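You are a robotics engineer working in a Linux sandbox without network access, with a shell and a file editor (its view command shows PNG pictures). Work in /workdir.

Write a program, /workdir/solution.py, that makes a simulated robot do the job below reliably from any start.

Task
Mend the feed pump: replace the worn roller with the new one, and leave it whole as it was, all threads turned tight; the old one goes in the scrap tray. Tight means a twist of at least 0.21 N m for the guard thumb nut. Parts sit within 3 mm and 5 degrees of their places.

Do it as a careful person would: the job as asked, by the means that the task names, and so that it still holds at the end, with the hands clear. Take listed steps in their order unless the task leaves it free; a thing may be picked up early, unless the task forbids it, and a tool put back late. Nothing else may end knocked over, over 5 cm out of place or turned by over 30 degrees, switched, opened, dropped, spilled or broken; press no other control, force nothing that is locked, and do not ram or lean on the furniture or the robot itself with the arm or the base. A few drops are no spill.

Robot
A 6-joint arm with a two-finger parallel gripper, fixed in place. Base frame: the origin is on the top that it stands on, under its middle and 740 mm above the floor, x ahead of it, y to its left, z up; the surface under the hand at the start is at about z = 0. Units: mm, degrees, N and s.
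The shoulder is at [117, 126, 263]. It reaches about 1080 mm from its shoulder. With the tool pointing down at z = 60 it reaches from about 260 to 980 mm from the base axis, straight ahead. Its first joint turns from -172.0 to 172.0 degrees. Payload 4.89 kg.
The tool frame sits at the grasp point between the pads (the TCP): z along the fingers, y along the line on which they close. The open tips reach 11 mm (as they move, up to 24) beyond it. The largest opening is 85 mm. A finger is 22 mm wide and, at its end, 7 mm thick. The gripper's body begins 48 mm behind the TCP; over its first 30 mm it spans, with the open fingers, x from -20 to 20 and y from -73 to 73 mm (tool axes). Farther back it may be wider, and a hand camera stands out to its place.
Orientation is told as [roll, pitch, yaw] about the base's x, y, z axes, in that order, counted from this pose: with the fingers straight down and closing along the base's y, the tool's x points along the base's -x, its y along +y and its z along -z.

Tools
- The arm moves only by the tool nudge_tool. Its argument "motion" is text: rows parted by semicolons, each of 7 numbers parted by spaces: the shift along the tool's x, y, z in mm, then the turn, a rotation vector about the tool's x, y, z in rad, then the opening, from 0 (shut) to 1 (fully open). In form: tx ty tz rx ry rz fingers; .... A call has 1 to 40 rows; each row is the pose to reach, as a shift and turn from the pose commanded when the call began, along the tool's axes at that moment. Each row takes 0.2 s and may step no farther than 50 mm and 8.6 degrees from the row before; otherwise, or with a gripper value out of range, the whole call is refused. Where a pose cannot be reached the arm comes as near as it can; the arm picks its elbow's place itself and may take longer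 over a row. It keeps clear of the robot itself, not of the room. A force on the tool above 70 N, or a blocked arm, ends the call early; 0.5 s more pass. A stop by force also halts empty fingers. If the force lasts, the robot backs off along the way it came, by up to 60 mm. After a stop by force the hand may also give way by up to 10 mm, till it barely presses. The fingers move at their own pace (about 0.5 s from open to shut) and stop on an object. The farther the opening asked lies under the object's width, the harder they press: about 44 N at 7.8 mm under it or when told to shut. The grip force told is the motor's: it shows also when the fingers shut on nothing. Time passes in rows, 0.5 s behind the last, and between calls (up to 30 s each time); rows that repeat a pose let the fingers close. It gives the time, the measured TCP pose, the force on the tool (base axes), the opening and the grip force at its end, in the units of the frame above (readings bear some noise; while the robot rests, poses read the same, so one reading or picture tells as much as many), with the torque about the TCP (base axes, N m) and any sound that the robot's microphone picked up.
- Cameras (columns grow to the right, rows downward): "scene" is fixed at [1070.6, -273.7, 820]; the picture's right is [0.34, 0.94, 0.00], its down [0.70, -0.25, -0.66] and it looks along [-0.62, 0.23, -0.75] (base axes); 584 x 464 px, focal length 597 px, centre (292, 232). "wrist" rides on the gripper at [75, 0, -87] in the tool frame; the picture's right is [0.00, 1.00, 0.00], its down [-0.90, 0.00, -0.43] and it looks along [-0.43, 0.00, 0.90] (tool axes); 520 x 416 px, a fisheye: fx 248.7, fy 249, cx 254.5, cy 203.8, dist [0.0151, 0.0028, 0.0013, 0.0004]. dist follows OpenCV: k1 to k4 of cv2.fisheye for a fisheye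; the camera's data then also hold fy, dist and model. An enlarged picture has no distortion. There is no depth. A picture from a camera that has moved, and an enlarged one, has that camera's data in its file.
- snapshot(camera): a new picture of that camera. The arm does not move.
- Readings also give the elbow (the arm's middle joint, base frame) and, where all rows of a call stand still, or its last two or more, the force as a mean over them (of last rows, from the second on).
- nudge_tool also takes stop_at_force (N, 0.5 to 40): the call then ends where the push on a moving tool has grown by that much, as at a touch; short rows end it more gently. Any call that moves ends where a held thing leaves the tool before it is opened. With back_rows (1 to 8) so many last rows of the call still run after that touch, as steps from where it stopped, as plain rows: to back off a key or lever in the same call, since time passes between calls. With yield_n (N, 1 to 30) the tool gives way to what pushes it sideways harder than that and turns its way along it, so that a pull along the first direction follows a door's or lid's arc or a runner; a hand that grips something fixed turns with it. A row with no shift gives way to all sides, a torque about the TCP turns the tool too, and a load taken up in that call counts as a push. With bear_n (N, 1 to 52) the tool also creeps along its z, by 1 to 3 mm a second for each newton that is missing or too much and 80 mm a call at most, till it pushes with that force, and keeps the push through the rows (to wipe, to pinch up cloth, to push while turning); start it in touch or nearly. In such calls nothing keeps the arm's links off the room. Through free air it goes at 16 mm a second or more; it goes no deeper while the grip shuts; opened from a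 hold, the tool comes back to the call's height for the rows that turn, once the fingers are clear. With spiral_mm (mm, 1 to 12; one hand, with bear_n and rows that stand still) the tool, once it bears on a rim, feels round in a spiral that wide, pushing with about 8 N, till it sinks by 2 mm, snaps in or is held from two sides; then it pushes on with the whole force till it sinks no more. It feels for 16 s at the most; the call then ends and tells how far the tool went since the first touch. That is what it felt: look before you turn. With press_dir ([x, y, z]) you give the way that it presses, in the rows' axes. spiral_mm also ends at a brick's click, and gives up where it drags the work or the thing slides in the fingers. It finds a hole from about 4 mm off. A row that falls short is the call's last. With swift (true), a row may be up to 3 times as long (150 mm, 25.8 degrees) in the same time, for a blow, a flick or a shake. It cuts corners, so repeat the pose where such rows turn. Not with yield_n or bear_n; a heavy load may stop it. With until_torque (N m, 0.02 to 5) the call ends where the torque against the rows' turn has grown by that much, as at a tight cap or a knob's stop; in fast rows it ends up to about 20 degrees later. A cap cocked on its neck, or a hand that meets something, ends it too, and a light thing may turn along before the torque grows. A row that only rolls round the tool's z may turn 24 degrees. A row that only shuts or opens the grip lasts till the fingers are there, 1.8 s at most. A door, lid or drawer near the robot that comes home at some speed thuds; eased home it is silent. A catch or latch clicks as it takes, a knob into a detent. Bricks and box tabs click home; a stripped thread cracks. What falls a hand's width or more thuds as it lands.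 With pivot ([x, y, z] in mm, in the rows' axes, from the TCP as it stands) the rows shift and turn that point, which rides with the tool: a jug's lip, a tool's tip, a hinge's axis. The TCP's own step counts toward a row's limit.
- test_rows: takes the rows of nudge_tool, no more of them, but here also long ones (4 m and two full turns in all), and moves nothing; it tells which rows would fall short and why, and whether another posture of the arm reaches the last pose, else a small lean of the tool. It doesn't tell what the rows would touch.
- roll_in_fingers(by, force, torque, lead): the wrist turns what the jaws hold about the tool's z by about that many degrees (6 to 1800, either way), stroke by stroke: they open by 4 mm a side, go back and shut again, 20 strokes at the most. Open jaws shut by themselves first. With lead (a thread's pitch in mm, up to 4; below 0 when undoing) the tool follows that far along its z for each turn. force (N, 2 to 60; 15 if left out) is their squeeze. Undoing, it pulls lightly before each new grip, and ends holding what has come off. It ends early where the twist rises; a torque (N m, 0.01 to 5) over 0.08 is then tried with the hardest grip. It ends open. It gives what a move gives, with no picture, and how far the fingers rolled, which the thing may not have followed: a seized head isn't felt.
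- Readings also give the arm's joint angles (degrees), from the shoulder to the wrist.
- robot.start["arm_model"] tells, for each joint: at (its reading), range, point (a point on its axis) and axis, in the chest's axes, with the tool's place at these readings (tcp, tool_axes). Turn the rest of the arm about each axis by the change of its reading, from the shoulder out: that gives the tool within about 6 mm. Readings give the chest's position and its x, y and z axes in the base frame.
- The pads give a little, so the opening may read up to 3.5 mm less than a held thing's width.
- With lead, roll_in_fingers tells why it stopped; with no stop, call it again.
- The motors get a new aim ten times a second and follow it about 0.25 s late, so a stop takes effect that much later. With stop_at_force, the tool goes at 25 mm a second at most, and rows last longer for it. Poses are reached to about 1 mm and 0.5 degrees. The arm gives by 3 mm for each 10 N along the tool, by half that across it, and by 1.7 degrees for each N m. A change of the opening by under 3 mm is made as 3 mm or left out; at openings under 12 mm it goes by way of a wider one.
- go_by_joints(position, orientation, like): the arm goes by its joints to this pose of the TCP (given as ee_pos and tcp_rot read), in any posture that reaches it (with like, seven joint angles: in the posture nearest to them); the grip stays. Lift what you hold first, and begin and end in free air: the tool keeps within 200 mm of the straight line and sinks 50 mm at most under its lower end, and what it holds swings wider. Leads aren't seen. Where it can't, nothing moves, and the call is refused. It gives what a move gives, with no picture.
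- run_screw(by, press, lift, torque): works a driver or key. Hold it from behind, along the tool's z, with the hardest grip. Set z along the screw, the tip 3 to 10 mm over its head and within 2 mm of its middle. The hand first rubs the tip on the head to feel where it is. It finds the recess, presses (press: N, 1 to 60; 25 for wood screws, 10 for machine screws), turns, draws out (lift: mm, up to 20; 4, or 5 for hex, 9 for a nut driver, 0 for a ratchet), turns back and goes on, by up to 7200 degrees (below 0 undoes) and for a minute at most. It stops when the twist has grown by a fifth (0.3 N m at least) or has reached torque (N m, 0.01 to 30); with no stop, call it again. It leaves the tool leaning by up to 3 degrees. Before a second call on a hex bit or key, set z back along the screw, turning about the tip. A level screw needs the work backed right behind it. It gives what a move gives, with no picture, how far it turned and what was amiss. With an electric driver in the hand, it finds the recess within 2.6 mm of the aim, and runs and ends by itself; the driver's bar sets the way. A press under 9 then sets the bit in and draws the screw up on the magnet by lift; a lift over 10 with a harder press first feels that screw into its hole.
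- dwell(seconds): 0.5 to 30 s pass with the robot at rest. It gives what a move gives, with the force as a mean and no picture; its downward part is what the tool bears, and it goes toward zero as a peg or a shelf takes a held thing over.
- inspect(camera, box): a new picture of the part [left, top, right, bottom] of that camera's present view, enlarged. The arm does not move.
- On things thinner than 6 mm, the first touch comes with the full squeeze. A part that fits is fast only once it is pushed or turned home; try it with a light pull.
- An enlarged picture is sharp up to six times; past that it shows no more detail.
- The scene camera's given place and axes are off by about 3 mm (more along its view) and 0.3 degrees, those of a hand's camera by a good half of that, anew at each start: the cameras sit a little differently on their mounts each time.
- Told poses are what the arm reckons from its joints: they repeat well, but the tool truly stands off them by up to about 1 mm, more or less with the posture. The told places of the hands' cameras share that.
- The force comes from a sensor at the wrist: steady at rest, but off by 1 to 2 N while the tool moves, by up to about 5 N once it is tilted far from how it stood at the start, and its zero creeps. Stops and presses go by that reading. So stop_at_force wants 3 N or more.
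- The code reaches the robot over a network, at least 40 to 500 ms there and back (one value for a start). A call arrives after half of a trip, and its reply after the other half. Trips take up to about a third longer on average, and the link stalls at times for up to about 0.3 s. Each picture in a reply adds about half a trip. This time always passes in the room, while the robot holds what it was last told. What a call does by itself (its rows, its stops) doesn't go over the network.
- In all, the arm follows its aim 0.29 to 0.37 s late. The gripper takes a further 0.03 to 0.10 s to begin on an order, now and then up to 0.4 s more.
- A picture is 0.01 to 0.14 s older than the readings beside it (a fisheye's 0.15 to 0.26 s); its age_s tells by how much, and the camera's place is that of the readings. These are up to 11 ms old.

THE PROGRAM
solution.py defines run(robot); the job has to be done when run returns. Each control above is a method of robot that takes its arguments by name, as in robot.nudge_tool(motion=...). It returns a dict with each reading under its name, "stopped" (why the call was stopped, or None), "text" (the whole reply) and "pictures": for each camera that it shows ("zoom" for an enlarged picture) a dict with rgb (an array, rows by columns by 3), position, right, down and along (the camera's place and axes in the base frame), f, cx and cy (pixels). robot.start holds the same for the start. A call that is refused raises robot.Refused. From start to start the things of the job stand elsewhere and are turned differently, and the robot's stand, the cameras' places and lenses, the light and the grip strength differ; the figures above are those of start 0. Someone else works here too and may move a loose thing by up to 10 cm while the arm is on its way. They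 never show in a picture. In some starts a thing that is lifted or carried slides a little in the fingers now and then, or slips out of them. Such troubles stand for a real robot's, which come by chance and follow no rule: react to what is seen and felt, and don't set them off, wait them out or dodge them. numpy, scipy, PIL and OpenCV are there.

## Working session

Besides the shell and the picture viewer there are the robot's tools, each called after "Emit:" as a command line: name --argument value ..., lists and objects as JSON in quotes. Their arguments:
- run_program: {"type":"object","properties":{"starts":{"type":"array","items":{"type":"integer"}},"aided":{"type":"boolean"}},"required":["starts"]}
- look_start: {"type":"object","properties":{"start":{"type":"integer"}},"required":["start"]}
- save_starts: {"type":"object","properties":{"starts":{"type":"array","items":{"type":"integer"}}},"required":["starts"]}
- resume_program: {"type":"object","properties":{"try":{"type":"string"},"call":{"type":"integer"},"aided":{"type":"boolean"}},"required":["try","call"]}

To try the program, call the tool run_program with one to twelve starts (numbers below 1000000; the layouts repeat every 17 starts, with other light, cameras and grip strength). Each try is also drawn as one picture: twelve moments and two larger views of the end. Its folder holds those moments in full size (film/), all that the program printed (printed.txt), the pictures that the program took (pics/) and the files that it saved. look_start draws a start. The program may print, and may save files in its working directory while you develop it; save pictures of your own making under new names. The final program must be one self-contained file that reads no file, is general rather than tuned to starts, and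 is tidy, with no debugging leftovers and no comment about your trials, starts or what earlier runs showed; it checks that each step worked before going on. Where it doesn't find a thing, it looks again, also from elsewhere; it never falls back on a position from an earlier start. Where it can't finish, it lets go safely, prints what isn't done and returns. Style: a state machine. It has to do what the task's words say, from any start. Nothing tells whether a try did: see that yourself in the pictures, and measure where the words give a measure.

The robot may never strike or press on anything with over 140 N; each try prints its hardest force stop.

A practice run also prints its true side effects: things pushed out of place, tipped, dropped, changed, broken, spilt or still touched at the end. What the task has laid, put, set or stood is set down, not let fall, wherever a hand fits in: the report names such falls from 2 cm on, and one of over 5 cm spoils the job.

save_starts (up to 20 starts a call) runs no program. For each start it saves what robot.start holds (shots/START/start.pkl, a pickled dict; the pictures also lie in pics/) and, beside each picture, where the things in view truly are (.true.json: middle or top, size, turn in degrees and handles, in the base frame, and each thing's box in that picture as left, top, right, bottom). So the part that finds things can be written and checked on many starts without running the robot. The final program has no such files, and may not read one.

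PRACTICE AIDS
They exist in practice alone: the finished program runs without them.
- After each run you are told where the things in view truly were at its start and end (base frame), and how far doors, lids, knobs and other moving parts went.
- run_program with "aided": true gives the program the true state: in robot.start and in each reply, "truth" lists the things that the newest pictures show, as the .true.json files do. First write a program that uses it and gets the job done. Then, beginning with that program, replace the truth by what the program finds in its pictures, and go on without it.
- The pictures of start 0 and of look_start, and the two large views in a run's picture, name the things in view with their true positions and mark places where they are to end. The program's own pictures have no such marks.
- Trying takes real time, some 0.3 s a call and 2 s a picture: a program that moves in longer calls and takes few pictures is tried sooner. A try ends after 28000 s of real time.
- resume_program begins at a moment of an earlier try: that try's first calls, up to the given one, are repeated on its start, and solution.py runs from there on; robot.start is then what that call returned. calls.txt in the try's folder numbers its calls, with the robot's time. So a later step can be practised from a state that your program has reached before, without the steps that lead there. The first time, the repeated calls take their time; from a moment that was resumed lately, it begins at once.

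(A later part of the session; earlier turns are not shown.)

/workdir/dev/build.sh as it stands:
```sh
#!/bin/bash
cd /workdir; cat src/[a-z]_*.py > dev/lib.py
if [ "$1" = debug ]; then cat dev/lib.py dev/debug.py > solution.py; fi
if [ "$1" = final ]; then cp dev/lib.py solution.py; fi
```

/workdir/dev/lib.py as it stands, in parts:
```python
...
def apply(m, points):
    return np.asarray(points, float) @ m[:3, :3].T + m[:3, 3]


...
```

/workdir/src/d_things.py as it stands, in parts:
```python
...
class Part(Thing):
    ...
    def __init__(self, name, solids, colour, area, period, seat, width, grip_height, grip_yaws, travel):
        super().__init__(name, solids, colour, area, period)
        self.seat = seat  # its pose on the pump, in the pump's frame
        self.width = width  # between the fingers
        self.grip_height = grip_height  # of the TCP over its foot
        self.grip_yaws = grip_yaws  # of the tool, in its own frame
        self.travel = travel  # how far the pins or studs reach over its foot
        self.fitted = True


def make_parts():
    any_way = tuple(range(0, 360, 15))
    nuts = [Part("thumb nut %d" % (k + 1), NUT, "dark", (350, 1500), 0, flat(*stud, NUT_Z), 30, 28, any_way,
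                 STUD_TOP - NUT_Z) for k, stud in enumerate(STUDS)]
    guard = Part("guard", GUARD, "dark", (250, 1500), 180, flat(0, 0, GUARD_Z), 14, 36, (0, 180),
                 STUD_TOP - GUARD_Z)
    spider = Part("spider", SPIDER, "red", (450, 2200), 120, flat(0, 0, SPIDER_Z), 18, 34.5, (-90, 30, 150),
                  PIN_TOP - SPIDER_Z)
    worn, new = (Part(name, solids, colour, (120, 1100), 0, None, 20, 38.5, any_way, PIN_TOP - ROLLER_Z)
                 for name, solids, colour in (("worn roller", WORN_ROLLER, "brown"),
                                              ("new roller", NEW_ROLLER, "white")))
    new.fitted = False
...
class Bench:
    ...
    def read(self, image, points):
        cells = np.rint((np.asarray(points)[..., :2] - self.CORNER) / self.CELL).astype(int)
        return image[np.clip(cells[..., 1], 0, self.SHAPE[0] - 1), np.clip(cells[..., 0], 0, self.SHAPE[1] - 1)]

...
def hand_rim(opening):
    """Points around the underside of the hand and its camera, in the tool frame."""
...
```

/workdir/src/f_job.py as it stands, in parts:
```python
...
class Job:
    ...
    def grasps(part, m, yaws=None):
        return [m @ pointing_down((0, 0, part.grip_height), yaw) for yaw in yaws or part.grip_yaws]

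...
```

```bash
cd /workdir; cat src/f_job.py
```

```text
# ---------------------------------------------------------------- the job

CARRY_Z = 192.0  # TCP height at which a held part clears the studs
HIGH_Z = 380.0  # TCP height over everything on the bench
PITCH = 1.25
TIGHT = 0.40  # N m, with a margin over what is asked
GOOD_MATCH = 0.6


class Job:
    """The state machine. Each state does one step, checks it and returns the next state."""

    def __init__(self, robot):
        self.robot, self.arm, self.bench = robot, Arm(robot), Bench()
        self.pump = Thing("pump", DRIVE, "blue", (9000, 50000), 360)
        self.tray = Thing("scrap tray", TRAY, "red", (5000, 22000), 180)
        self.nuts, self.guard, self.spider, self.worn, self.new = make_parts()
        self.parts = [*self.nuts, self.guard, self.spider, self.worn, self.new]
        self.to_remove = [*self.nuts, self.guard, self.spider, self.worn]
        self.to_fit = [self.new, self.spider, self.guard, *self.nuts]
        self.part = None  # the part being worked on
        self.in_hand = None  # its pose in the tool frame, while it is held

    # ---- what is known

    def known(self, but=None):
        """The things whose places are known."""
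        for part in self.parts:
            if part.fitted:
                part.pose = None if self.pump.pose is None or part.seat is None else self.pump.pose @ part.seat
        return [t for t in (self.pump, self.tray, *self.parts) if t.pose is not None and t is not but]

    def pump_solids(self):
        """The pump as it stands now, with the parts that are on it."""
        solids = list(DRIVE)
        for part in (*self.nuts, self.guard, self.spider):
            if part.fitted:
                solids += placed([s for s in part.solids if not s.group.startswith("mark")], part.seat)
        for pin in PINS:
            solids += placed(NEW_ROLLER[:1], flat(*pin, ROLLER_Z), seen=False)
        if self.guard.fitted:
            solids = [Solid(s.points, s.group, s.shade, s.opaque or s.group == "plate") for s in solids]
        return solids

    def shape_of(self, thing):
        return self.pump_solids() if thing is self.pump else thing.solids

    # ---- looking

    def close_up(self, thing, m, margin=10.0):
        view = self.arm.close_up(np.vstack(thing.pieces(m)), margin)
        if self.in_hand is not None and thing is not self.part:
            view.hide(self.part.solids, self.arm.tool @ self.in_hand)
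        return view

    def measure(self, thing, view, m, reach, yaws=(0,)):
        """Fit a thing that stands near the pose m; None if it does not show there."""
        solids = self.shape_of(thing)
        fit = Fit([view], solids, search(view, solids, m, reach, yaws), LEVEL if thing.period else ROUND)
        good = fit.match > GOOD_MATCH and fit.seen > 0.3
        if good and isinstance(thing, Part):
            inside = view.cover([apply(fit.pose, s.points) for s in solids if s.opaque]) & view.clear
            good = view.colours()["mat"][inside].mean() < 0.3
        return fit if good else None

    def look_again(self, thing, reach=8.0):
        """Measure a thing from where the hand is; tell whether it is still about in its place."""
        turns = (-8, -4, 0, 4, 8) if thing.period and thing.radius < 50 else (-2, 0, 2) if thing.period else (0,)
        fit = self.measure(thing, self.close_up(thing, thing.pose, reach + 4), thing.pose, reach, turns)
        if fit:
            thing.pose = fit.pose
        return fit is not None

    def spot(self, thing, view):
        """Look for a thing in an overview that the hand camera has just taken."""
        level = DECK_Z if thing is self.pump else thing.height * 0.7
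        for x, y, yaw in self.bench.blobs(view, thing, self.known(but=thing), level)[:4]:
            zoom = self.close_up(thing, flat(x, y, 0, yaw), 25)
            if thing.period == 120:
                tries = [(0, range(0, 120, 8))]
            elif thing.period:
                tries = [(yaw + quarter, (-9, -6, -3, 0, 3, 6, 9)) for quarter in range(0, thing.period, 90)]
            else:
                tries = [(0, (0,))]
            fits = [self.measure(thing, zoom, flat(x, y, 0, yaw), 8 + thing.radius / 6, turns) for yaw, turns in tries]
            if any(fits):
                thing.pose = max(filter(None, fits), key=lambda fit: fit.match).pose
                return True
        return False

    def overviews(self, middle):
        """Take the hand high over the bench, to one place after another, and yield what it sees."""
        heading, out = bearing(middle), float(np.linalg.norm(middle[:2]))
        for farther, aside in ((-40, 30), (-110, -170), (170, -30), (-150, 170), (120, 150), (120, -220)):
            place = turn("z", heading) @ (np.clip(out + farther, 330, 800), aside, HIGH_Z)
            self.arm.travel(pointing_down(place, heading), min(HIGH_Z, max(self.arm.aim[2, 3], 330)),
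                            FULL_OPENING if self.in_hand is None else None)
            view = self.arm.snapshot("wrist")
            if self.in_hand is not None:
                view.hide(self.part.solids, self.arm.tool @ self.in_hand)
            yield view

    def find(self, thing):
        """Search the bench for a thing that is not where it was."""
        print("looking for the", thing.name)
        middle = (self.pump.pose if thing.pose is None else thing.pose)[:3, 3]
        for view in self.overviews(middle):
            if self.spot(thing, view):
                return
        raise Trouble("the %s is nowhere to be seen" % thing.name)

    def watch_held(self):
        """Measure how the part sits in the fingers now."""
        part, tool = self.part, self.arm.tool
        expected = tool @ self.in_hand
        view = self.close_up(part, expected, 8)
        play = (2, 2, 0, 0, 0, 3 if part.period else 0)
        fit = Fit([view], part.solids, search(view, part.solids, expected, 4), play)
        if fit.match > 0.5:
            self.in_hand = np.linalg.inv(tool) @ fit.pose
        return fit

    # ---- planning

    def go_over(self, target, opening=None):
        """Travel to a pose, high enough for what stands on the way."""
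        way = np.linspace(self.arm.aim[:3, 3], target[:3, 3], 30)
        tall = self.bench.heights([]) >= Bench.TALL
        room = self.bench.read(ndimage.distance_transform_edt(~tall), way).min() * Bench.CELL
        self.arm.travel(target, CARRY_Z if room > 40 else 330, opening)

    def roomiest(self, part, choices):
        """Of these tool poses, the one that leaves the open hand most room and the wrist least to turn."""
        room, rim = self.bench.room(self.known(but=part)), hand_rim(part.width + 14)
        choices = [m for m in choices if abs(self.arm.wrist_at(m)) < WRIST_LIMIT + 6]
        if not choices:
            raise Trouble("the wrist cannot turn to the %s" % part.name)
        return max(choices, key=lambda m: min(self.bench.clearance(room, apply(m, rim)), 25)
                   - abs(self.arm.spin(self.arm.aim, m)) / 40)

    @staticmethod
    def grasps(part, m, yaws=None):
        return [m @ pointing_down((0, 0, part.grip_height), yaw) for yaw in yaws or part.grip_yaws]

    def parking_place(self, part):
        """A free place near the pump: the tool pose for it, and the room that it leaves."""
        bench, pump = self.bench, self.pump.pose[:3, 3]
        others = self.known(but=part)
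        room = bench.room(others)
        from_edge = ndimage.distance_transform_edt(bench.top()) * bench.CELL
        places = bench.places[::4, ::4].reshape(-1, 2)
        out, from_pump = np.linalg.norm(places, axis=1), np.linalg.norm(places - pump[:2], axis=1)
        usable = (out > 320) & (out < 820) & (from_pump < 420) & bench.read(bench.bare, places)
        places, from_pump = places[usable], from_pump[usable]
        places = np.column_stack([places, np.full(len(places), part.grip_height)])
        body = np.vstack([s.points for s in part.solids if s.group != "handle"])
        body = body[ConvexHull(body[:, :2]).vertices] * (1, 1, 0)
        body = np.vstack([body * share for share in (1, 0.5)] + [(body + np.roll(body, 1, axis=0)) / 2])
        body = apply(np.linalg.inv(self.grasps(part, np.eye(4))[0]), body[::max(1, len(body) // 30)])
        rim = np.vstack([hand_rim(part.width + 14), body])
        way = np.linspace(places, np.tile(pump, (len(places), 1)), 12, axis=1)
        detour = np.maximum(60 - bench.read(room[-1], way).min(axis=1), 0)
        best = (-np.inf, None, 0)
        for yaw in range(0, 360, 15):
            tool = pointing_down((0, 0, 0), yaw)
            free = bench.clearance(room, places[:, None] + apply(tool, rim))
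            edge = bench.read(from_edge, places[:, None] + apply(tool, body)).min(axis=1)
            wrist = wrap(np.degrees(np.arctan2(places[:, 1], places[:, 0])) - yaw + self.arm.wrist_zero - 18)
            score = (np.minimum(free, 30) + np.minimum(free, 10) * 3 + np.minimum(edge, 90) / 5
                     + np.minimum(edge, 30) * 2 - from_pump / 25 - detour / 5
                     - np.abs(wrist - self.arm.wrist) / 60 - 1000 * (np.abs(wrist) > WRIST_LIMIT - 20))
            k = int(score.argmax())
            if score[k] > best[0]:
                best = (score[k], shifted(tool, places[k]), min(free[k], edge[k]))
        return best[1:]

    # ---- handling

    def reach_for(self, part, choices):
        """Bring the open fingers round a part, measuring it on the way; False if it is not there."""
        arm = self.arm
        grasp = choices(part.pose)
        relative = np.linalg.inv(part.pose) @ grasp
        self.go_over(shifted(grasp, 55 * UP), part.width + 14)
        if part.fitted:
            if not self.look_again(self.pump):
                self.find(self.pump)
                return False
            self.known()
        elif not self.look_again(part, 14):
            self.find(part)
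            return False
        arm.move(shifted(part.pose @ relative, (part.height - part.grip_height + 30) * UP))
        if not self.look_again(part, 4) and not part.fitted:
            return False
        grasp = part.pose @ relative
        arm.settle(at_height(grasp, arm.aim[2, 3]))
        if arm.feel((grasp[2, 3] - arm.aim[2, 3]) * UP, 6):
            raise Trouble("the fingers met something on the way to the %s" % part.name)
        return True

    def take_hold(self, part):
        """Shut the fingers on the part and note how it sits in them."""
        arm = self.arm
        arm.grip(0)
        if not part.width - 4 < arm.width < part.width + 2.5:
            arm.grip(part.width + 14)
            raise Trouble("the fingers did not close on the %s" % part.name)
        self.in_hand = np.linalg.inv(arm.tool) @ part.pose
        self.in_hand[1, 3] = 0
        self.watch_held()

    def let_go(self, rise=30.0):
        part, arm = self.part, self.arm
        part.pose = arm.tool @ self.in_hand
        arm.grip(part.width + 12)
        self.in_hand = None
        arm.move(shifted(arm.aim, rise * UP))

    def set_down(self, level):
        """Lower the held part till it stands on a top at this level, and let go."""
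        arm, part = self.arm, self.part
        self.watch_held()
        foot = min(piece[:, 2].min() for piece in part.pieces(arm.tool @ self.in_hand))
        arm.move(shifted(arm.aim, (level + 10 - foot) * UP))
        if not arm.feel(-16 * UP, 4, step=2.5):
            raise Trouble("the %s found nothing to stand on" % part.name)
        self.let_go()
        part.pose = flat(*part.pose[:2, 3], level, yaw_of(part.pose))

    def swing_back(self, angle, z):
        """Rows that open the fingers, turn the wrist to an angle at a height, and shut them again."""
        arm, wide = self.arm, 38.0
        here = pointing_down((*self.axis, z), yaw_of(arm.aim))
        back = arm.leg(here, arm.with_wrist(here, angle))
        return [(here, 0), (here, wide)] + [(m, wide) for m in back + back[-1:]] + [(back[-1], 0)]

    def stroke(self, start, angle, roll=23.0):
        """Rows that turn a held nut till the wrist is at an angle, following its thread."""
        end = self.arm.with_wrist(start, angle)
        spin = self.arm.spin(start, end)
        return [(m, 0) for m in self.arm.leg(start, shifted(end, PITCH * spin / 360 * UP), spin=spin, roll=roll)]

    # ---- states

    def survey(self):
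        """Find the pump, the tray and the new roller, and map the free places."""
        start = self.robot.start
        views = [View(start["pictures"]["scene"], start, False, None)]
        rough = self.bench.blobs(views[0], self.pump, [], DECK_Z) + self.bench.blobs(self.arm.lens, self.pump, [], DECK_Z)
        missing = [self.pump, self.tray, self.new]
        for view in self.overviews(np.array(rough[0][:2]) if rough else self.arm.aim[:2, 3]):
            views.append(view)
            missing = [thing for thing in missing if not self.spot(thing, view)]
            if not missing and len(views) > 3:
                self.bench.observe(views, self.known())
                return self.calibrate
        raise Trouble("not found: " + ", ".join(thing.name for thing in missing))

    def calibrate(self):
        """Look at the pump from three sides, which tells how the hand camera really sits."""
        arm, solids, views = self.arm, self.pump_solids(), []
        for angle, height in ((-20, 250), (70, 200), (160, 200)):
            over = arm.with_wrist(pointing_down((*self.pump.pose[:2, 3], height), 0), angle)
            self.go_over(over, FULL_OPENING)
            views.append(self.close_up(self.pump, self.pump.pose, 14))
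        fit = Fit(views, solids, search(views[0], solids, self.pump.pose, 8), mount=arm.mount,
                  reaches=(10, 8, 6, 4, 3, 2, 2))
        if fit.match < GOOD_MATCH:
            return self.survey
        self.pump.pose, arm.mount = fit.pose, fit.mount
        return self.choose

    def choose(self):
        """Pick the next step from what is still to do."""
        if self.to_remove:
            self.part = self.to_remove[0]
            if not self.part.fitted:
                return self.fetch
            if self.part.seat is None:
                return self.tell_worn
            return self.unscrew if self.part in self.nuts else self.lift_off
        if self.to_fit:
            self.part = self.to_fit[0]
            return self.fetch
        return self.finish

    def unscrew(self):
        arm, nut = self.arm, self.part
        self.known()
        if not self.reach_for(nut, lambda m: arm.with_wrist(self.grasps(nut, m)[0], WRIST_LIMIT)):
            return self.unscrew
        self.axis = arm.aim[:2, 3].copy()
        self.take_hold(nut)
        rows = []
        for _ in range(14):
            rows += self.stroke(rows[-1][0] if rows else arm.aim, -WRIST_LIMIT)
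            level = rows[-1][0][2, 3]
            rows += [(shifted(rows[-1][0], 2.2 * UP), 0)] * 2
            if arm.follow(rows):
                raise Trouble("turning the %s was stopped" % nut.name)
            arm.check_grip()
            if arm.tool[2, 3] > level + 1.3:
                if not arm.feel(14 * UP, 9):
                    nut.fitted, nut.pose = False, None
                    return self.park
            rows = self.swing_back(WRIST_LIMIT, level)
        raise Trouble("the %s does not come off" % nut.name)

    def tell_worn(self):
        """See which of the three rollers is the brown one."""
        pump = self.pump
        over = [pump.pose @ pointing_down((0, 0, 170), yaw) for yaw in range(0, 360, 30)]
        self.go_over(min((m for m in over if abs(self.arm.wrist_at(m)) < WRIST_LIMIT),
                         key=lambda m: abs(self.arm.spin(self.arm.aim, m))), 60)
        view = self.close_up(pump, pump.pose)
        fit = self.measure(pump, view, pump.pose, 8, (-2, 0, 2))
        if not fit:
            self.find(pump)
            return self.tell_worn
        pump.pose = fit.pose
        warmth = []
        for pin in PINS:
            face = [(*np.add(pin, polar(7, a)), SPIDER_Z) for a in range(0, 360, 20)]
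            red, _, blue = np.median(view.read(view.rgb, view.project(apply(pump.pose, face))), axis=0)
            warmth.append(math.log((red + 8) / (blue + 8)))
        order = np.argsort(warmth)
        if warmth[order[2]] - warmth[order[1]] < 0.15:
            raise Trouble("no roller looks worn")
        self.worn.seat = self.new.seat = flat(*PINS[order[2]], ROLLER_Z, PIN_ANGLES[order[2]])
        return self.lift_off

    def lift_off(self):
        """Draw the guard, the spider or the worn roller off its studs or pins."""
        arm, part = self.arm, self.part
        self.known()
        yaws = (0, 180) if part is self.worn else None
        if not self.reach_for(part, lambda m: self.roomiest(part, self.grasps(part, m, yaws))):
            return self.lift_off
        self.take_hold(part)
        part.fitted, part.pose = False, None
        if arm.feel((part.travel + 4) * UP, 15):
            raise Trouble("the %s sticks" % part.name)
        return self.scrap if part is self.worn else self.park

    def park(self):
        """Set the held part down on a free place of the bench."""
        arm, part = self.arm, self.part
        for _ in range(4):
            place, room = self.parking_place(part)
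            if room < 4:
                raise Trouble("there is no room for the %s" % part.name)
            if apart(place, arm.aim) < 30:
                break
            self.go_over(shifted(place, 70 * UP))
            view = arm.snapshot("wrist")
            view.hide([Solid(s.points, s.group) for s in part.solids], arm.tool @ self.in_hand)
            self.bench.observe([view], self.known(), around=place[:3, 3])
            if self.bench.clearance(self.bench.room(self.known()), apply(place, hand_rim(part.width + 14))) > min(room - 4, 10):
                break
        self.set_down(0)
        self.to_remove.remove(part)
        return self.choose

    def scrap(self):
        """Stand the worn roller in the middle of the tray."""
        part, tray = self.part, self.tray
        self.go_over(at_height(self.roomiest(part, self.grasps(part, shifted(tray.pose, 30 * UP))), 150))
        if not self.look_again(tray, 14):
            self.find(tray)
            return self.scrap
        self.arm.move(shifted(self.arm.aim, (*(tray.pose[:2, 3] - self.arm.aim[:2, 3]), -60)))
        self.set_down(4)
        self.to_remove.remove(part)
        return self.choose

    def fetch(self):
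        """Pick a part up from the bench."""
        part = self.part
        if part.pose is None:
            self.find(part)
        if not self.reach_for(part, lambda m: self.roomiest(part, self.grasps(part, m))):
            return self.fetch
        self.take_hold(part)
        part.pose = None
        if part in self.to_remove:
            return self.scrap if part is self.worn else self.park
        return self.slip_on

    def seat_for_tool(self, relative):
        """The tool pose that puts the held part on its seat, with the tool turned as given on the pump."""
        part = self.part
        seat = self.pump.pose @ part.seat
        held = pointing_down((0, 0, 0), yaw_of(self.pump.pose) + relative) @ self.in_hand
        spare = wrap(yaw_of(held) - yaw_of(seat), part.period) if part.period else 0
        return flat(*seat[:3, 3], yaw_of(held) - spare) @ np.linalg.inv(self.in_hand)

    def slip_on(self):
        """Put the held part over its pins or studs and lower it."""
        arm, part = self.arm, self.part
        if part in self.nuts:
            first = arm.with_wrist(self.pump.pose @ part.seat @ pointing_down((0, 0, 0), 0), -WRIST_LIMIT)
        else:
            yaws = (0, 180) if part is self.new else None
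            first = self.roomiest(part, self.grasps(part, self.pump.pose @ part.seat, yaws))
        relative = yaw_of(first) - yaw_of(self.pump.pose)
        self.go_over(shifted(self.seat_for_tool(relative), max(part.travel + 14, 30) * UP))
        if not self.look_again(self.pump):
            self.find(self.pump)
            return self.slip_on
        self.watch_held()
        seated = self.seat_for_tool(relative)
        depth = 8.5 if part in self.nuts else 0.0
        offsets = [(0, 0)] + [polar(r, a) for r, count in ((1.1, 6), (2.2, 10)) for a in np.arange(count) * 360 / count]
        for offset in offsets:
            arm.settle(shifted(seated, (*offset, part.travel + 3)))
            arm.feel((seated[2, 3] - 3 - arm.aim[2, 3]) * UP, 5, step=3)
            left = arm.tool[2, 3] - seated[2, 3]
            print("   left", round(left, 1), "offset", offset)
            if left < depth + 2:
                break
            arm.feel((seated[2, 3] + part.travel + 3 - arm.aim[2, 3]) * UP, 15)
        else:
            raise Trouble("the %s does not go on" % part.name)
        if part in self.nuts:
            return self.screw_on
        self.let_go()
        part.fitted = True
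        self.to_fit.remove(part)
        return self.choose

    def screw_on(self):
        """Run the nut down its stud, then tighten it in small steps."""
        arm, nut = self.arm, self.part
        self.axis = (self.pump.pose @ nut.seat)[:2, 3]
        home = NUT_Z + nut.grip_height
        arm.move(pointing_down(arm.aim[:3, 3] - 0.6 * UP, yaw_of(arm.aim)))
        for _ in range(14):
            roll = 23 if arm.tool[2, 3] > home + 1.5 else 12
            if arm.follow(self.stroke(arm.aim, WRIST_LIMIT, roll), until_torque=0.12):
                break
            arm.follow(self.swing_back(-WRIST_LIMIT, arm.tool[2, 3]))
        else:
            raise Trouble("the %s does not take the thread" % nut.name)
        arm.check_grip()
        if arm.wrist > WRIST_LIMIT - 50:
            arm.follow(self.swing_back(arm.wrist - 90, arm.tool[2, 3]))
        for _ in range(16):
            step = 6 if arm.twist < TIGHT - 0.2 else 3
            arm.follow([(pose(arm.aim[:3, 3], turn("z", -step) @ arm.aim[:3, :3]), 0)])
            print("   twist", arm.twist, arm.tool[2, 3], arm.width)
            if arm.twist >= TIGHT:
                break
        else:
            raise Trouble("the %s does not get tight" % nut.name)
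        self.let_go()
        nut.fitted = True
        self.to_fit.remove(nut)
        return self.choose

    def finish(self):
        self.arm.move(at_height(self.arm.aim, 260), FULL_OPENING)
        print("done")
        return None

    def run(self):
        state, troubles = self.survey, 0
        while state:
            try:
                state = state()
            except Dropped as trouble:
                print("dropped", trouble)
                troubles += 1
                self.part.pose = self.arm.tool
                self.in_hand = None
                self.part.fitted = False
                self.arm.grip(FULL_OPENING)
                self.arm.snapshot("wrist")
                self.arm.snapshot("scene")
                self.find(self.part)
                state = self.choose


def run(robot):
    Job(robot).run()
```

```bash
cd /workdir; python - <<'E'
import re
s=open('src/f_job.py').read()
old=s[s.index("        body = np.vstack([s.points for s in part.solids if s.group != \"handle\"])"):s.index("        rim = np.vstack([hand_rim(part.width + 14), body])")]
new='''        body = apply(np.linalg.inv(self.grasps(part, np.eye(4))[0]), part.underside())
'''
s=s.replace(old,new)
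open('src/f_job.py','w').write(s)
s=open('src/d_things.py').read()
s=s.replace('''        self.fitted = True


def make_parts''','''        self.fitted = True

    def underside(self):
        """Points along the rim of its footprint and across it."""
        points = np.vstack([s.points[:, :2] for s in self.solids])
        rim = points[ConvexHull(points).vertices]
        rim = np.vstack([rim, rim[:1]])
        way = np.concatenate([[0], np.cumsum(np.linalg.norm(np.diff(rim, axis=0), axis=1))])
        marks = np.linspace(0, way[-1], max(12, int(way[-1] / 12)), endpoint=False)
        rim = np.column_stack([np.interp(marks, way, rim[:, 0]), np.interp(marks, way, rim[:, 1]), 0 * marks])
        return np.vstack([rim, rim[::3] / 2])


def make_parts''')
open('src/d_things.py','w').write(s)
E
dev/build.sh debug; python -c "import solution"
```

```text
(no output)
```

Emit:
run_program --starts '[0,1,3,5]' --aided true

```text
start 0: the program crashed; ended at 221 s after 98 calls; force stops 0; side effects: hp spider is still touched; picture: runs/009_start0/film.png
truly, at the start (base frame, mm): feed pump drive middle [472.0, -46.0, 69.0], turned 53.0 degrees; roller middle [455.0, -33.0, 73.0], turned 53.0 degrees; roller middle [469.0, -66.0, 73.0], turned 53.0 degrees; roller middle [219.0, -200.0, 13.0], turned 17.0 degrees; rotor spider middle [467.0, -42.0, 97.0], turned 53.0 degrees; rotor guard middle [472.0, -46.0, 125.0], turned 53.0 degrees; guard thumb nut middle [432.0, -98.0, 128.0], turned 53.0 degrees; guard thumb nut middle [512.0, 7.0, 128.0], turned 53.0 degrees; worn roller middle [491.0, -38.0, 73.0], turned 53.0 degrees; scrap tray inside top [721.0, 2.0, 4.0], turned -151.0 degrees; feed pump leaflet middle [558.0, 235.0, 133.0],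 turned 13.0 degrees; scrap tray middle [721.0, 2.0, 15.0], turned -151.0 degrees
truly, at the end (base frame, mm): feed pump drive middle [471.0, -46.0, 69.0], turned 52.0 degrees; roller middle [455.0, -33.0, 73.0], turned 52.0 degrees; roller middle [469.0, -67.0, 73.0], turned 52.0 degrees; roller middle [219.0, -200.0, 13.0], turned 17.0 degrees; rotor spider middle [324.0, 9.0, 63.0], turned 75.0 degrees; rotor guard middle [776.0, -100.0, 13.0], turned 30.0 degrees; guard thumb nut middle [582.0, -149.0, 8.0], turned 83.0 degrees; guard thumb nut middle [630.0, -102.0, 8.0], turned 53.0 degrees; worn roller middle [491.0, -38.0, 73.0], turned 52.0 degrees; scrap tray inside top [721.0, 2.0, 4.0], turned -151.0 degrees; feed pump leaflet middle [558.0, 235.0, 133.0], turned 13.0 degrees; scrap tray middle [721.0, 2.0, 15.0], turned -151.0 degrees
.0 moved [-0.   0.2  0. ] 
    c88 t209 n2  p[471.3, -48.3, 137.4] r[0.0, 0.2, 82.1] F[0.3, -0.5, 0.4] Tz 0.02 w32.0 j6 -108 
    c89 t210 n2  p[471.3, -48.3, 137.4] r[0.0, 0.2, 82.1] F[0.3, -0.1, 0.5] Tz 0.02 w32.0 j6 -108 
    c90 t211 n2  p[471.7, -46.7, 137.3] r[0.0, 0.2, 82.1] F[0.3, -0.5, 0.6] Tz 0.02 w32.0 j6 -107 
    c91 t213 n4 {'stop_at_force': 6} p[471.3, -46.9, 119.9] r[0.0, 0.2, 82.1] F[0.7, -0.4, 0.6] Tz 0.03 w32.0 j6 -107 
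    c92 t214 n1  p[471.3, -46.9, 120.0] r[0.0, 0.2, 82.1] F[0.8, -0.1, 0.9] Tz 0.02 w18.0 j6 -107 
      truth rn roller[491, -38, 73]/52/0 roller[455, -33, 73]/52/0 roller[469, -67, 73]/52/0
      fit#28 spider pic93 match 0.48 seen 0.43 p [470.7 -47.4  86. ] yaw 53.1 tilt 0.0 moved [0.  0.2 0. ] 
    c94 t216 n3 {'stop_at_force': 15} p[471.3, -46.8, 131.8] r[0.0, 0.2, 82.1] F[-0.1, 0.2, -0.5] Tz 0.01 w18.0 j6 -107 
STATE park spider c94 cpu 11
    c95 t220 n11  p[329.5, 5.5, 104.0] r[0.2, 0.1, 105.1] F[0.3, -0.1, 0.3] Tz 0.04 w18.0 j6 -133 
      truth or spider[324, 8, 81]/75/0
      fit#29 spider pic97 match 0.44 seen 0.44 p [328.7   5.   70. ] yaw 75.9 tilt 0.2 moved [-0.   0.1  0. ] 
    c98 t221 n3  p[330.0, 6.2, 85.6] r[0.2, 0.1, 105.0] F[0.3, 0.6, 0.1] Tz 0.02 w18.0 j6 -133 out of reach, approached as far as the arm can: row 1 (row 1: the arm would meet the robot's body; short by 11.0 mm and 0.0 degrees)
Traceback (most recent call last):
  File "solution.py", line 1339, in run
    _plain_run(_Spy(robot))
    ~~~~~~~~~~^^^^^^^^^^^^^
  File "solution.py", line 1267, in run
    Job(robot).run()
    ~~~~~~~~~~~~~~^^
  File "solution.py", line 1252, in run
    state = state()
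  File "solution.py", line 1328, in g
    return f(self, *a, **k)
  File "solution.py", line 1143, in park
    self.set_down(0)
    ~~~~~~~~~~~~~^^^
  File "solution.py", line 1007, in set_down
    arm.move(shifted(arm.aim, (level + 10 - foot) * UP))
    ~~~~~~~~^^^^^^^^^^^^^^^^^^^^^^^^^^^^^^^^^^^^^^^^^^^^
  File "solution.py", line 727, in move
    self.through(self.leg(self.aim, target, step), opening)
    ~~~~~~~~~~~~^^^^^^^^^^^^^^^^^^^^^^^^^^^^^^^^^^^^^^^^^^^
  File "solution.py", line 720, in through
    raise Trouble("the arm stopped %.0f mm short (%s)" % (miss, stopped))
<run_path>.Trouble: the arm stopped 41 mm short (None)

start 1: the program crashed; ended at 2113 s after 1150 calls; force stops 0; side effects: none; picture: runs/009_start1/film.png
truly, at the start (base frame, mm): feed pump drive middle [499.0, -277.0, 69.0], turned -7.0 degrees; roller middle [501.0, -257.0, 73.0], turned -7.0 degrees; roller middle [480.0, -286.0, 73.0], turned -7.0 degrees; roller middle [387.0, -437.0, 13.0], turned 141.0 degrees; rotor spider middle [500.0, -272.0, 97.0], turned -7.0 degrees; rotor guard middle [499.0, -277.0, 125.0], turned -7.0 degrees; guard thumb nut middle [433.0, -269.0, 128.0], turned -7.0 degrees; guard thumb nut middle [564.0, -286.0, 128.0], turned -7.0 degrees; worn roller middle [516.0, -290.0, 73.0], turned -7.0 degrees; scrap tray inside top [652.0, -436.0, 4.0], turned -21.0 degrees
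truly, at the end (base frame, mm): feed pump drive middle [499.0, -277.0, 69.0], turned -7.0 degrees; roller middle [502.0, -257.0, 73.0], turned -7.0 degrees; roller middle [480.0, -285.0, 73.0], turned -7.0 degrees; roller middle [516.0, -290.0, 73.0], turned 133.0 degrees; rotor spider middle [344.0, -313.0, 11.0], turned -15.0 degrees; rotor guard middle [464.0, -126.0, 13.0], turned 0.0 degrees; guard thumb nut middle [462.0, -402.0, 8.0], turned 8.0 degrees; guard thumb nut middle [462.0, -462.0, 8.0], turned 8.0 degrees; worn roller middle [653.0, -437.0, 17.0], turned -11.0 degrees; scrap tray inside top [652.0, -436.0, 4.0], turned -21.0 degrees
5 -0.2  0. ] 
looking for the spider
    c1142 t2100 n13  p[333.0, -273.1, 379.4] r[-0.1, -0.1, -43.1] F[0.0, -1.2, 0.0] Tz -0.02 w84.7 j6 -22 
      fit#435 spider pic1144 match 0.59 seen 1.00 p [ 342.2 -318.1    0. ] yaw 105.0 tilt 0.0 moved [-0.4  0.2  0. ] 
    c1145 t2103 n6  p[145.1, -371.3, 379.4] r[-0.1, -0.1, -43.0] F[0.3, -0.8, 0.0] Tz 0.00 w84.7 j6 -55 
      fit#436 spider pic1147 match 0.81 seen 1.00 p [ 342.  -318.5    0. ] yaw 105.1 tilt 0.0 moved [-0.5  0.1  0. ] 
STATE fetch spider c1147 cpu 144
    c1148 t2108 n12  p[341.9, -322.1, 89.6] r[-0.1, -0.1, 14.8] F[-0.1, -0.6, 0.6] Tz -0.01 w31.8 j6 -82 
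      fit#437 spider pic1149 match 0.52 seen 1.00 p [ 341.2 -317.7    0. ] yaw 105.1 tilt 0.0 moved [ 0.3 -0.2  0. ] 
looking for the spider
    c1150 t2113 n13  p[332.5, -273.4, 379.8] r[0.0, 0.0, -43.1] F[0.1, -0.9, -0.7] Tz -0.01 w85.0 j6 -22 
Traceback (most recent call last):
  File "solution.py", line 1339, in run
    _plain_run(_Spy(robot))
    ~~~~~~~~~~^^^^^^^^^^^^^
  File "solution.py", line 1267, in run
    Job(robot).run()
    ~~~~~~~~~~~~~~^^
  File "solution.py", line 1252, in run
    state = state()
  File "solution.py", line 1328, in g
    return f(self, *a, **k)
  File "solution.py", line 1164, in fetch
    if not self.reach_for(part, lambda m: self.roomiest(part, self.grasps(part, m))):
           ~~~~~~~~~~~~~~^^^^^^^^^^^^^^^^^^^^^^^^^^^^^^^^^^^^^^^^^^^^^^^^^^^^^^^^^^^
  File "solution.py", line 973, in reach_for
    self.find(part)
    ~~~~~~~~~^^^^^^
  File "solution.py", line 892, in find
    for view in self.overviews(middle):
                ~~~~~~~~~~~~~~^^^^^^^^
  File "solution.py", line 881, in overviews
    self.arm.travel(pointing_down(place, heading), min(HIGH_Z, max(self.arm.aim[2, 3], 330)),
    ~~~~~~~~~~~~~~~^^^^^^^^^^^^^^^^^^^^^^^^^^^^^^^^^^^^^^^^^^^^^^^^^^^^^^^^^^^^^^^^^^^^^^^^^^
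  File "solution.py", line 747, in travel
    self.through(poses[1:], opening)
    ~~~~~~~~~~~~^^^^^^^^^^^^^^^^^^^^
  File "solution.py", line 720, in through
    raise Trouble("the arm stopped %.0f mm short (%s)" % (miss, stopped))
<run_path>.Trouble: the arm stopped 4 mm short (None)

start 3: the program crashed; ended at 23 s after 19 calls; force stops 0; side effects: none; picture: runs/009_start3/film.png
truly, at the start (base frame, mm): feed pump drive middle [410.0, -203.0, 69.0], turned -4.0 degrees; roller middle [411.0, -182.0, 73.0], turned -4.0 degrees; roller middle [391.0, -212.0, 73.0], turned -4.0 degrees; roller middle [548.0, -118.0, 13.0], turned 121.0 degrees; rotor spider middle [410.0, -197.0, 97.0], turned -4.0 degrees; rotor guard middle [410.0, -203.0, 125.0], turned -4.0 degrees; guard thumb nut middle [344.0, -198.0, 128.0], turned -4.0 degrees; guard thumb nut middle [476.0, -207.0, 128.0], turned -4.0 degrees; worn roller middle [427.0, -214.0, 73.0], turned -4.0 degrees; scrap tray inside top [754.0, -127.0, 4.0], turned -18.0 degrees
truly, at the end (base frame, mm): feed pump drive middle [410.0, -203.0, 69.0], turned -4.0 degrees; roller middle [411.0, -182.0, 73.0], turned -4.0 degrees; roller middle [391.0, -212.0, 73.0], turned -4.0 degrees; roller middle [548.0, -118.0, 13.0], turned 121.0 degrees; rotor spider middle [410.0, -197.0, 97.0], turned -4.0 degrees; rotor guard middle [410.0, -203.0, 125.0], turned -4.0 degrees; guard thumb nut middle [344.0, -198.0, 128.0], turned -4.0 degrees; guard thumb nut middle [476.0, -207.0, 128.0], turned -4.0 degrees; worn roller middle [427.0, -214.0, 73.0], turned -4.0 degrees; scrap tray inside top [754.0, -127.0, 4.0], turned -18.0 degrees
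 0.17 seen 1.00 p [ 387.  -177.1    0. ] yaw 86.1 tilt 0.0 moved [1.  0.8 0. ] 
      fit#7 body pic7 match 0.50 seen 0.92 p [ 408.  -204.8    0. ] yaw 176.1 tilt 0.0 moved [0.6 0.5 0. ] 
      fit#8 body pic7 match 0.17 seen 1.00 p [ 387.  -177.1    0. ] yaw -93.9 tilt 0.0 moved [1.  0.8 0. ] 
      fit#9 body pic7 match 0.61 seen 0.92 p [ 408.  -204.8    0. ] yaw -3.9 tilt 0.0 moved [0.5 0.5 0. ] 
    c8 t13 n8  p[532.3, -335.8, 379.4] r[-0.3, 0.1, -29.6] F[-0.3, 0.0, -0.7] Tz 0.01 w85.2 j6 -19 
      fit#10 tray pic10 match 0.45 seen 1.00 p [ 754.  -111.6    0. ] yaw 71.9 tilt 0.0 moved [0.4 0.6 0. ] 
      fit#11 tray pic10 match 0.46 seen 1.00 p [ 754.3 -131.9    0. ] yaw 161.9 tilt 0.0 moved [ 0.7 -1.7  0. ] 
    c11 t16 n9  p[370.7, -14.8, 379.8] r[0.1, 0.0, -29.6] F[-0.5, -0.6, -0.4] Tz -0.02 w85.2 j6 1 
      truth p leaflet[565, 177, 133]/21/0
      fit#12 tray pic13 match 0.59 seen 1.00 p [ 758.3 -146.2    0. ] yaw 71.8 tilt 0.0 moved [ 0.5 -1.6  0. ] 
      fit#13 tray pic13 match 0.45 seen 1.00 p [ 752.3 -127.     0. ] yaw 161.9 tilt 0.0 moved [ 0.5 -0.4  0. ] 
    c14 t19 n7  p[576.8, -154.8, 379.5] r[0.1, 0.1, -29.7] F[-0.5, 0.3, -0.2] Tz 0.00 w85.2 j6 -2 
      truth crap tray[754, -127, 15]/-18/0
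      fit#14 tray pic16 match 0.27 seen 1.00 p [ 753.3 -111.9    0. ] yaw 72.1 tilt 0.0 moved [0.2 1.7 0. ] 
      fit#15 tray pic16 match 0.45 seen 1.00 p [ 752.1 -127.2    0. ] yaw 162.0 tilt 0.0 moved [-1.   1.3  0. ] 
    c17 t22 n9  p[394.1, -477.0, 379.2] r[0.2, 0.1, -29.6] F[0.2, -0.2, -0.3] Tz -0.01 w85.2 j6 -39 
      fit#16 tray pic19 match 0.42 seen 1.00 p [ 734.5 -143.7    0. ] yaw 71.9 tilt 0.0 moved [-1.5  0.1  0. ] 
      fit#17 tray pic19 match 0.52 seen 1.00 p [ 748.9 -132.7    0. ] yaw 161.9 tilt 0.0 moved [-2.1 -0.8  0. ] 
Traceback (most recent call last):
  File "solution.py", line 1339, in run
    _plain_run(_Spy(robot))
    ~~~~~~~~~~^^^^^^^^^^^^^
  File "solution.py", line 1267, in run
    Job(robot).run()
    ~~~~~~~~~~~~~~^^
  File "solution.py", line 1252, in run
    state = state()
  File "solution.py", line 1328, in g
    return f(self, *a, **k)
  File "solution.py", line 1040, in survey
    raise Trouble("not found: " + ", ".join(thing.name for thing in missing))
<run_path>.Trouble: not found: scrap tray

start 5: the program crashed; ended at 24 s after 19 calls; force stops 0; side effects: none; picture: runs/009_start5/film.png
truly, at the start (base frame, mm): feed pump drive middle [520.0, -151.0, 69.0], turned -48.0 degrees; roller middle [500.0, -144.0, 73.0], turned -48.0 degrees; roller middle [324.0, -273.0, 13.0], turned 86.0 degrees; rotor spider middle [524.0, -147.0, 97.0], turned -48.0 degrees; rotor guard middle [520.0, -151.0, 125.0], turned -48.0 degrees; guard thumb nut middle [475.0, -102.0, 128.0], turned -48.0 degrees; guard thumb nut middle [564.0, -200.0, 128.0], turned -48.0 degrees; worn roller middle [524.0, -171.0, 73.0], turned -48.0 degrees; scrap tray inside top [773.0, -50.0, 4.0], turned 19.0 degrees; scrap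 tray middle [773.0, -50.0, 15.0], turned 19.0 degrees
truly, at the end (base frame, mm): feed pump drive middle [520.0, -151.0, 69.0], turned -48.0 degrees; roller middle [535.0, -137.0, 73.0], turned -48.0 degrees; roller middle [500.0, -144.0, 73.0], turned -48.0 degrees; roller middle [324.0, -273.0, 13.0], turned 86.0 degrees; rotor spider middle [524.0, -147.0, 97.0], turned -48.0 degrees; rotor guard middle [520.0, -151.0, 125.0], turned -48.0 degrees; guard thumb nut middle [475.0, -102.0, 128.0], turned -48.0 degrees; guard thumb nut middle [564.0, -200.0, 128.0], turned -48.0 degrees; worn roller middle [524.0, -171.0, 73.0], turned -48.0 degrees; scrap tray inside top [773.0, -50.0, 4.0], turned 19.0 degrees
.6    0. ] yaw -47.7 tilt 0.0 moved [ 0.9 -0.5  0. ] 
      fit#5 tray pic4 match 0.40 seen 0.73 p [772.7 -51.1   0. ] yaw 19.4 tilt 0.0 moved [-1.   0.7  0. ] 
      fit#6 tray pic4 match 0.48 seen 0.77 p [756.4 -40.9   0. ] yaw 109.3 tilt 0.0 moved [-2.3  0.4  0. ] 
    c5 t8 n6  p[350.1, -289.7, 379.9] r[0.0, 0.2, -17.6] F[-0.6, 0.1, 0.1] Tz -0.01 w85.1 j6 -46 
      fit#7 roller pic7 match 0.70 seen 1.00 p [ 325.3 -273.9    0. ] yaw -0.0 tilt 0.0 moved [-0.2 -0.2  0. ] 
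    c8 t12 n8  p[659.3, -241.2, 379.6] r[0.0, 0.2, -17.5] F[-0.6, -0.9, 0.8] Tz 0.01 w85.1 j6 -16 
      truth crap tray[773, -50, 15]/19/0
      fit#8 tray pic10 match 0.48 seen 1.00 p [775.6 -51.5   0. ] yaw 19.8 tilt 0.0 moved [ 1.  -0.1  0. ] 
      fit#9 tray pic10 match 0.36 seen 1.00 p [761.1 -37.9   0. ] yaw 109.4 tilt 0.0 moved [0.  1.6 0. ] 
    c11 t16 n9  p[415.2, 46.0, 379.7] r[0.0, 0.1, -17.5] F[-0.4, -1.1, -0.2] Tz 0.00 w85.1 j6 3 
      fit#10 tray pic13 match 0.57 seen 1.00 p [771.  -50.9   0. ] yaw 19.3 tilt 0.0 moved [-1.9  0.1  0. ] 
      fit#11 tray pic13 match 0.51 seen 1.00 p [756.1 -40.2   0. ] yaw 109.4 tilt 0.0 moved [-0.3  0.3  0. ] 
    c14 t19 n7  p[666.7, -55.0, 379.9] r[0.0, 0.2, -17.6] F[-0.8, -0.4, 0.3] Tz 0.01 w85.1 j6 -0 
      fit#12 tray pic16 match 0.47 seen 1.00 p [775.  -50.5   0. ] yaw 19.3 tilt 0.0 moved [0.4 0.8 0. ] 
      fit#13 tray pic16 match 0.41 seen 1.00 p [773.1 -69.4   0. ] yaw 109.3 tilt 0.0 moved [ 0.  -1.6  0. ] 
    c17 t23 n9  p[554.0, -408.0, 380.3] r[0.0, 0.2, -17.6] F[-0.3, 0.4, 0.3] Tz 0.00 w85.1 j6 -34 
      fit#14 tray pic19 match 0.57 seen 1.00 p [772.  -54.4   0. ] yaw 19.3 tilt 0.0 moved [-2.1 -0.6  0. ] 
      fit#15 tray pic19 match 0.56 seen 1.00 p [767.3 -71.9   0. ] yaw 109.3 tilt 0.0 moved [-0.8 -0.1  0. ] 
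Traceback (most recent call last):
  File "solution.py", line 1339, in run
    _plain_run(_Spy(robot))
    ~~~~~~~~~~^^^^^^^^^^^^^
  File "solution.py", line 1267, in run
    Job(robot).run()
    ~~~~~~~~~~~~~~^^
  File "solution.py", line 1252, in run
    state = state()
  File "solution.py", line 1328, in g
    return f(self, *a, **k)
  File "solution.py", line 1040, in survey
    raise Trouble("not found: " + ", ".join(thing.name for thing in missing))
<run_path>.Trouble: not found: scrap tray
```

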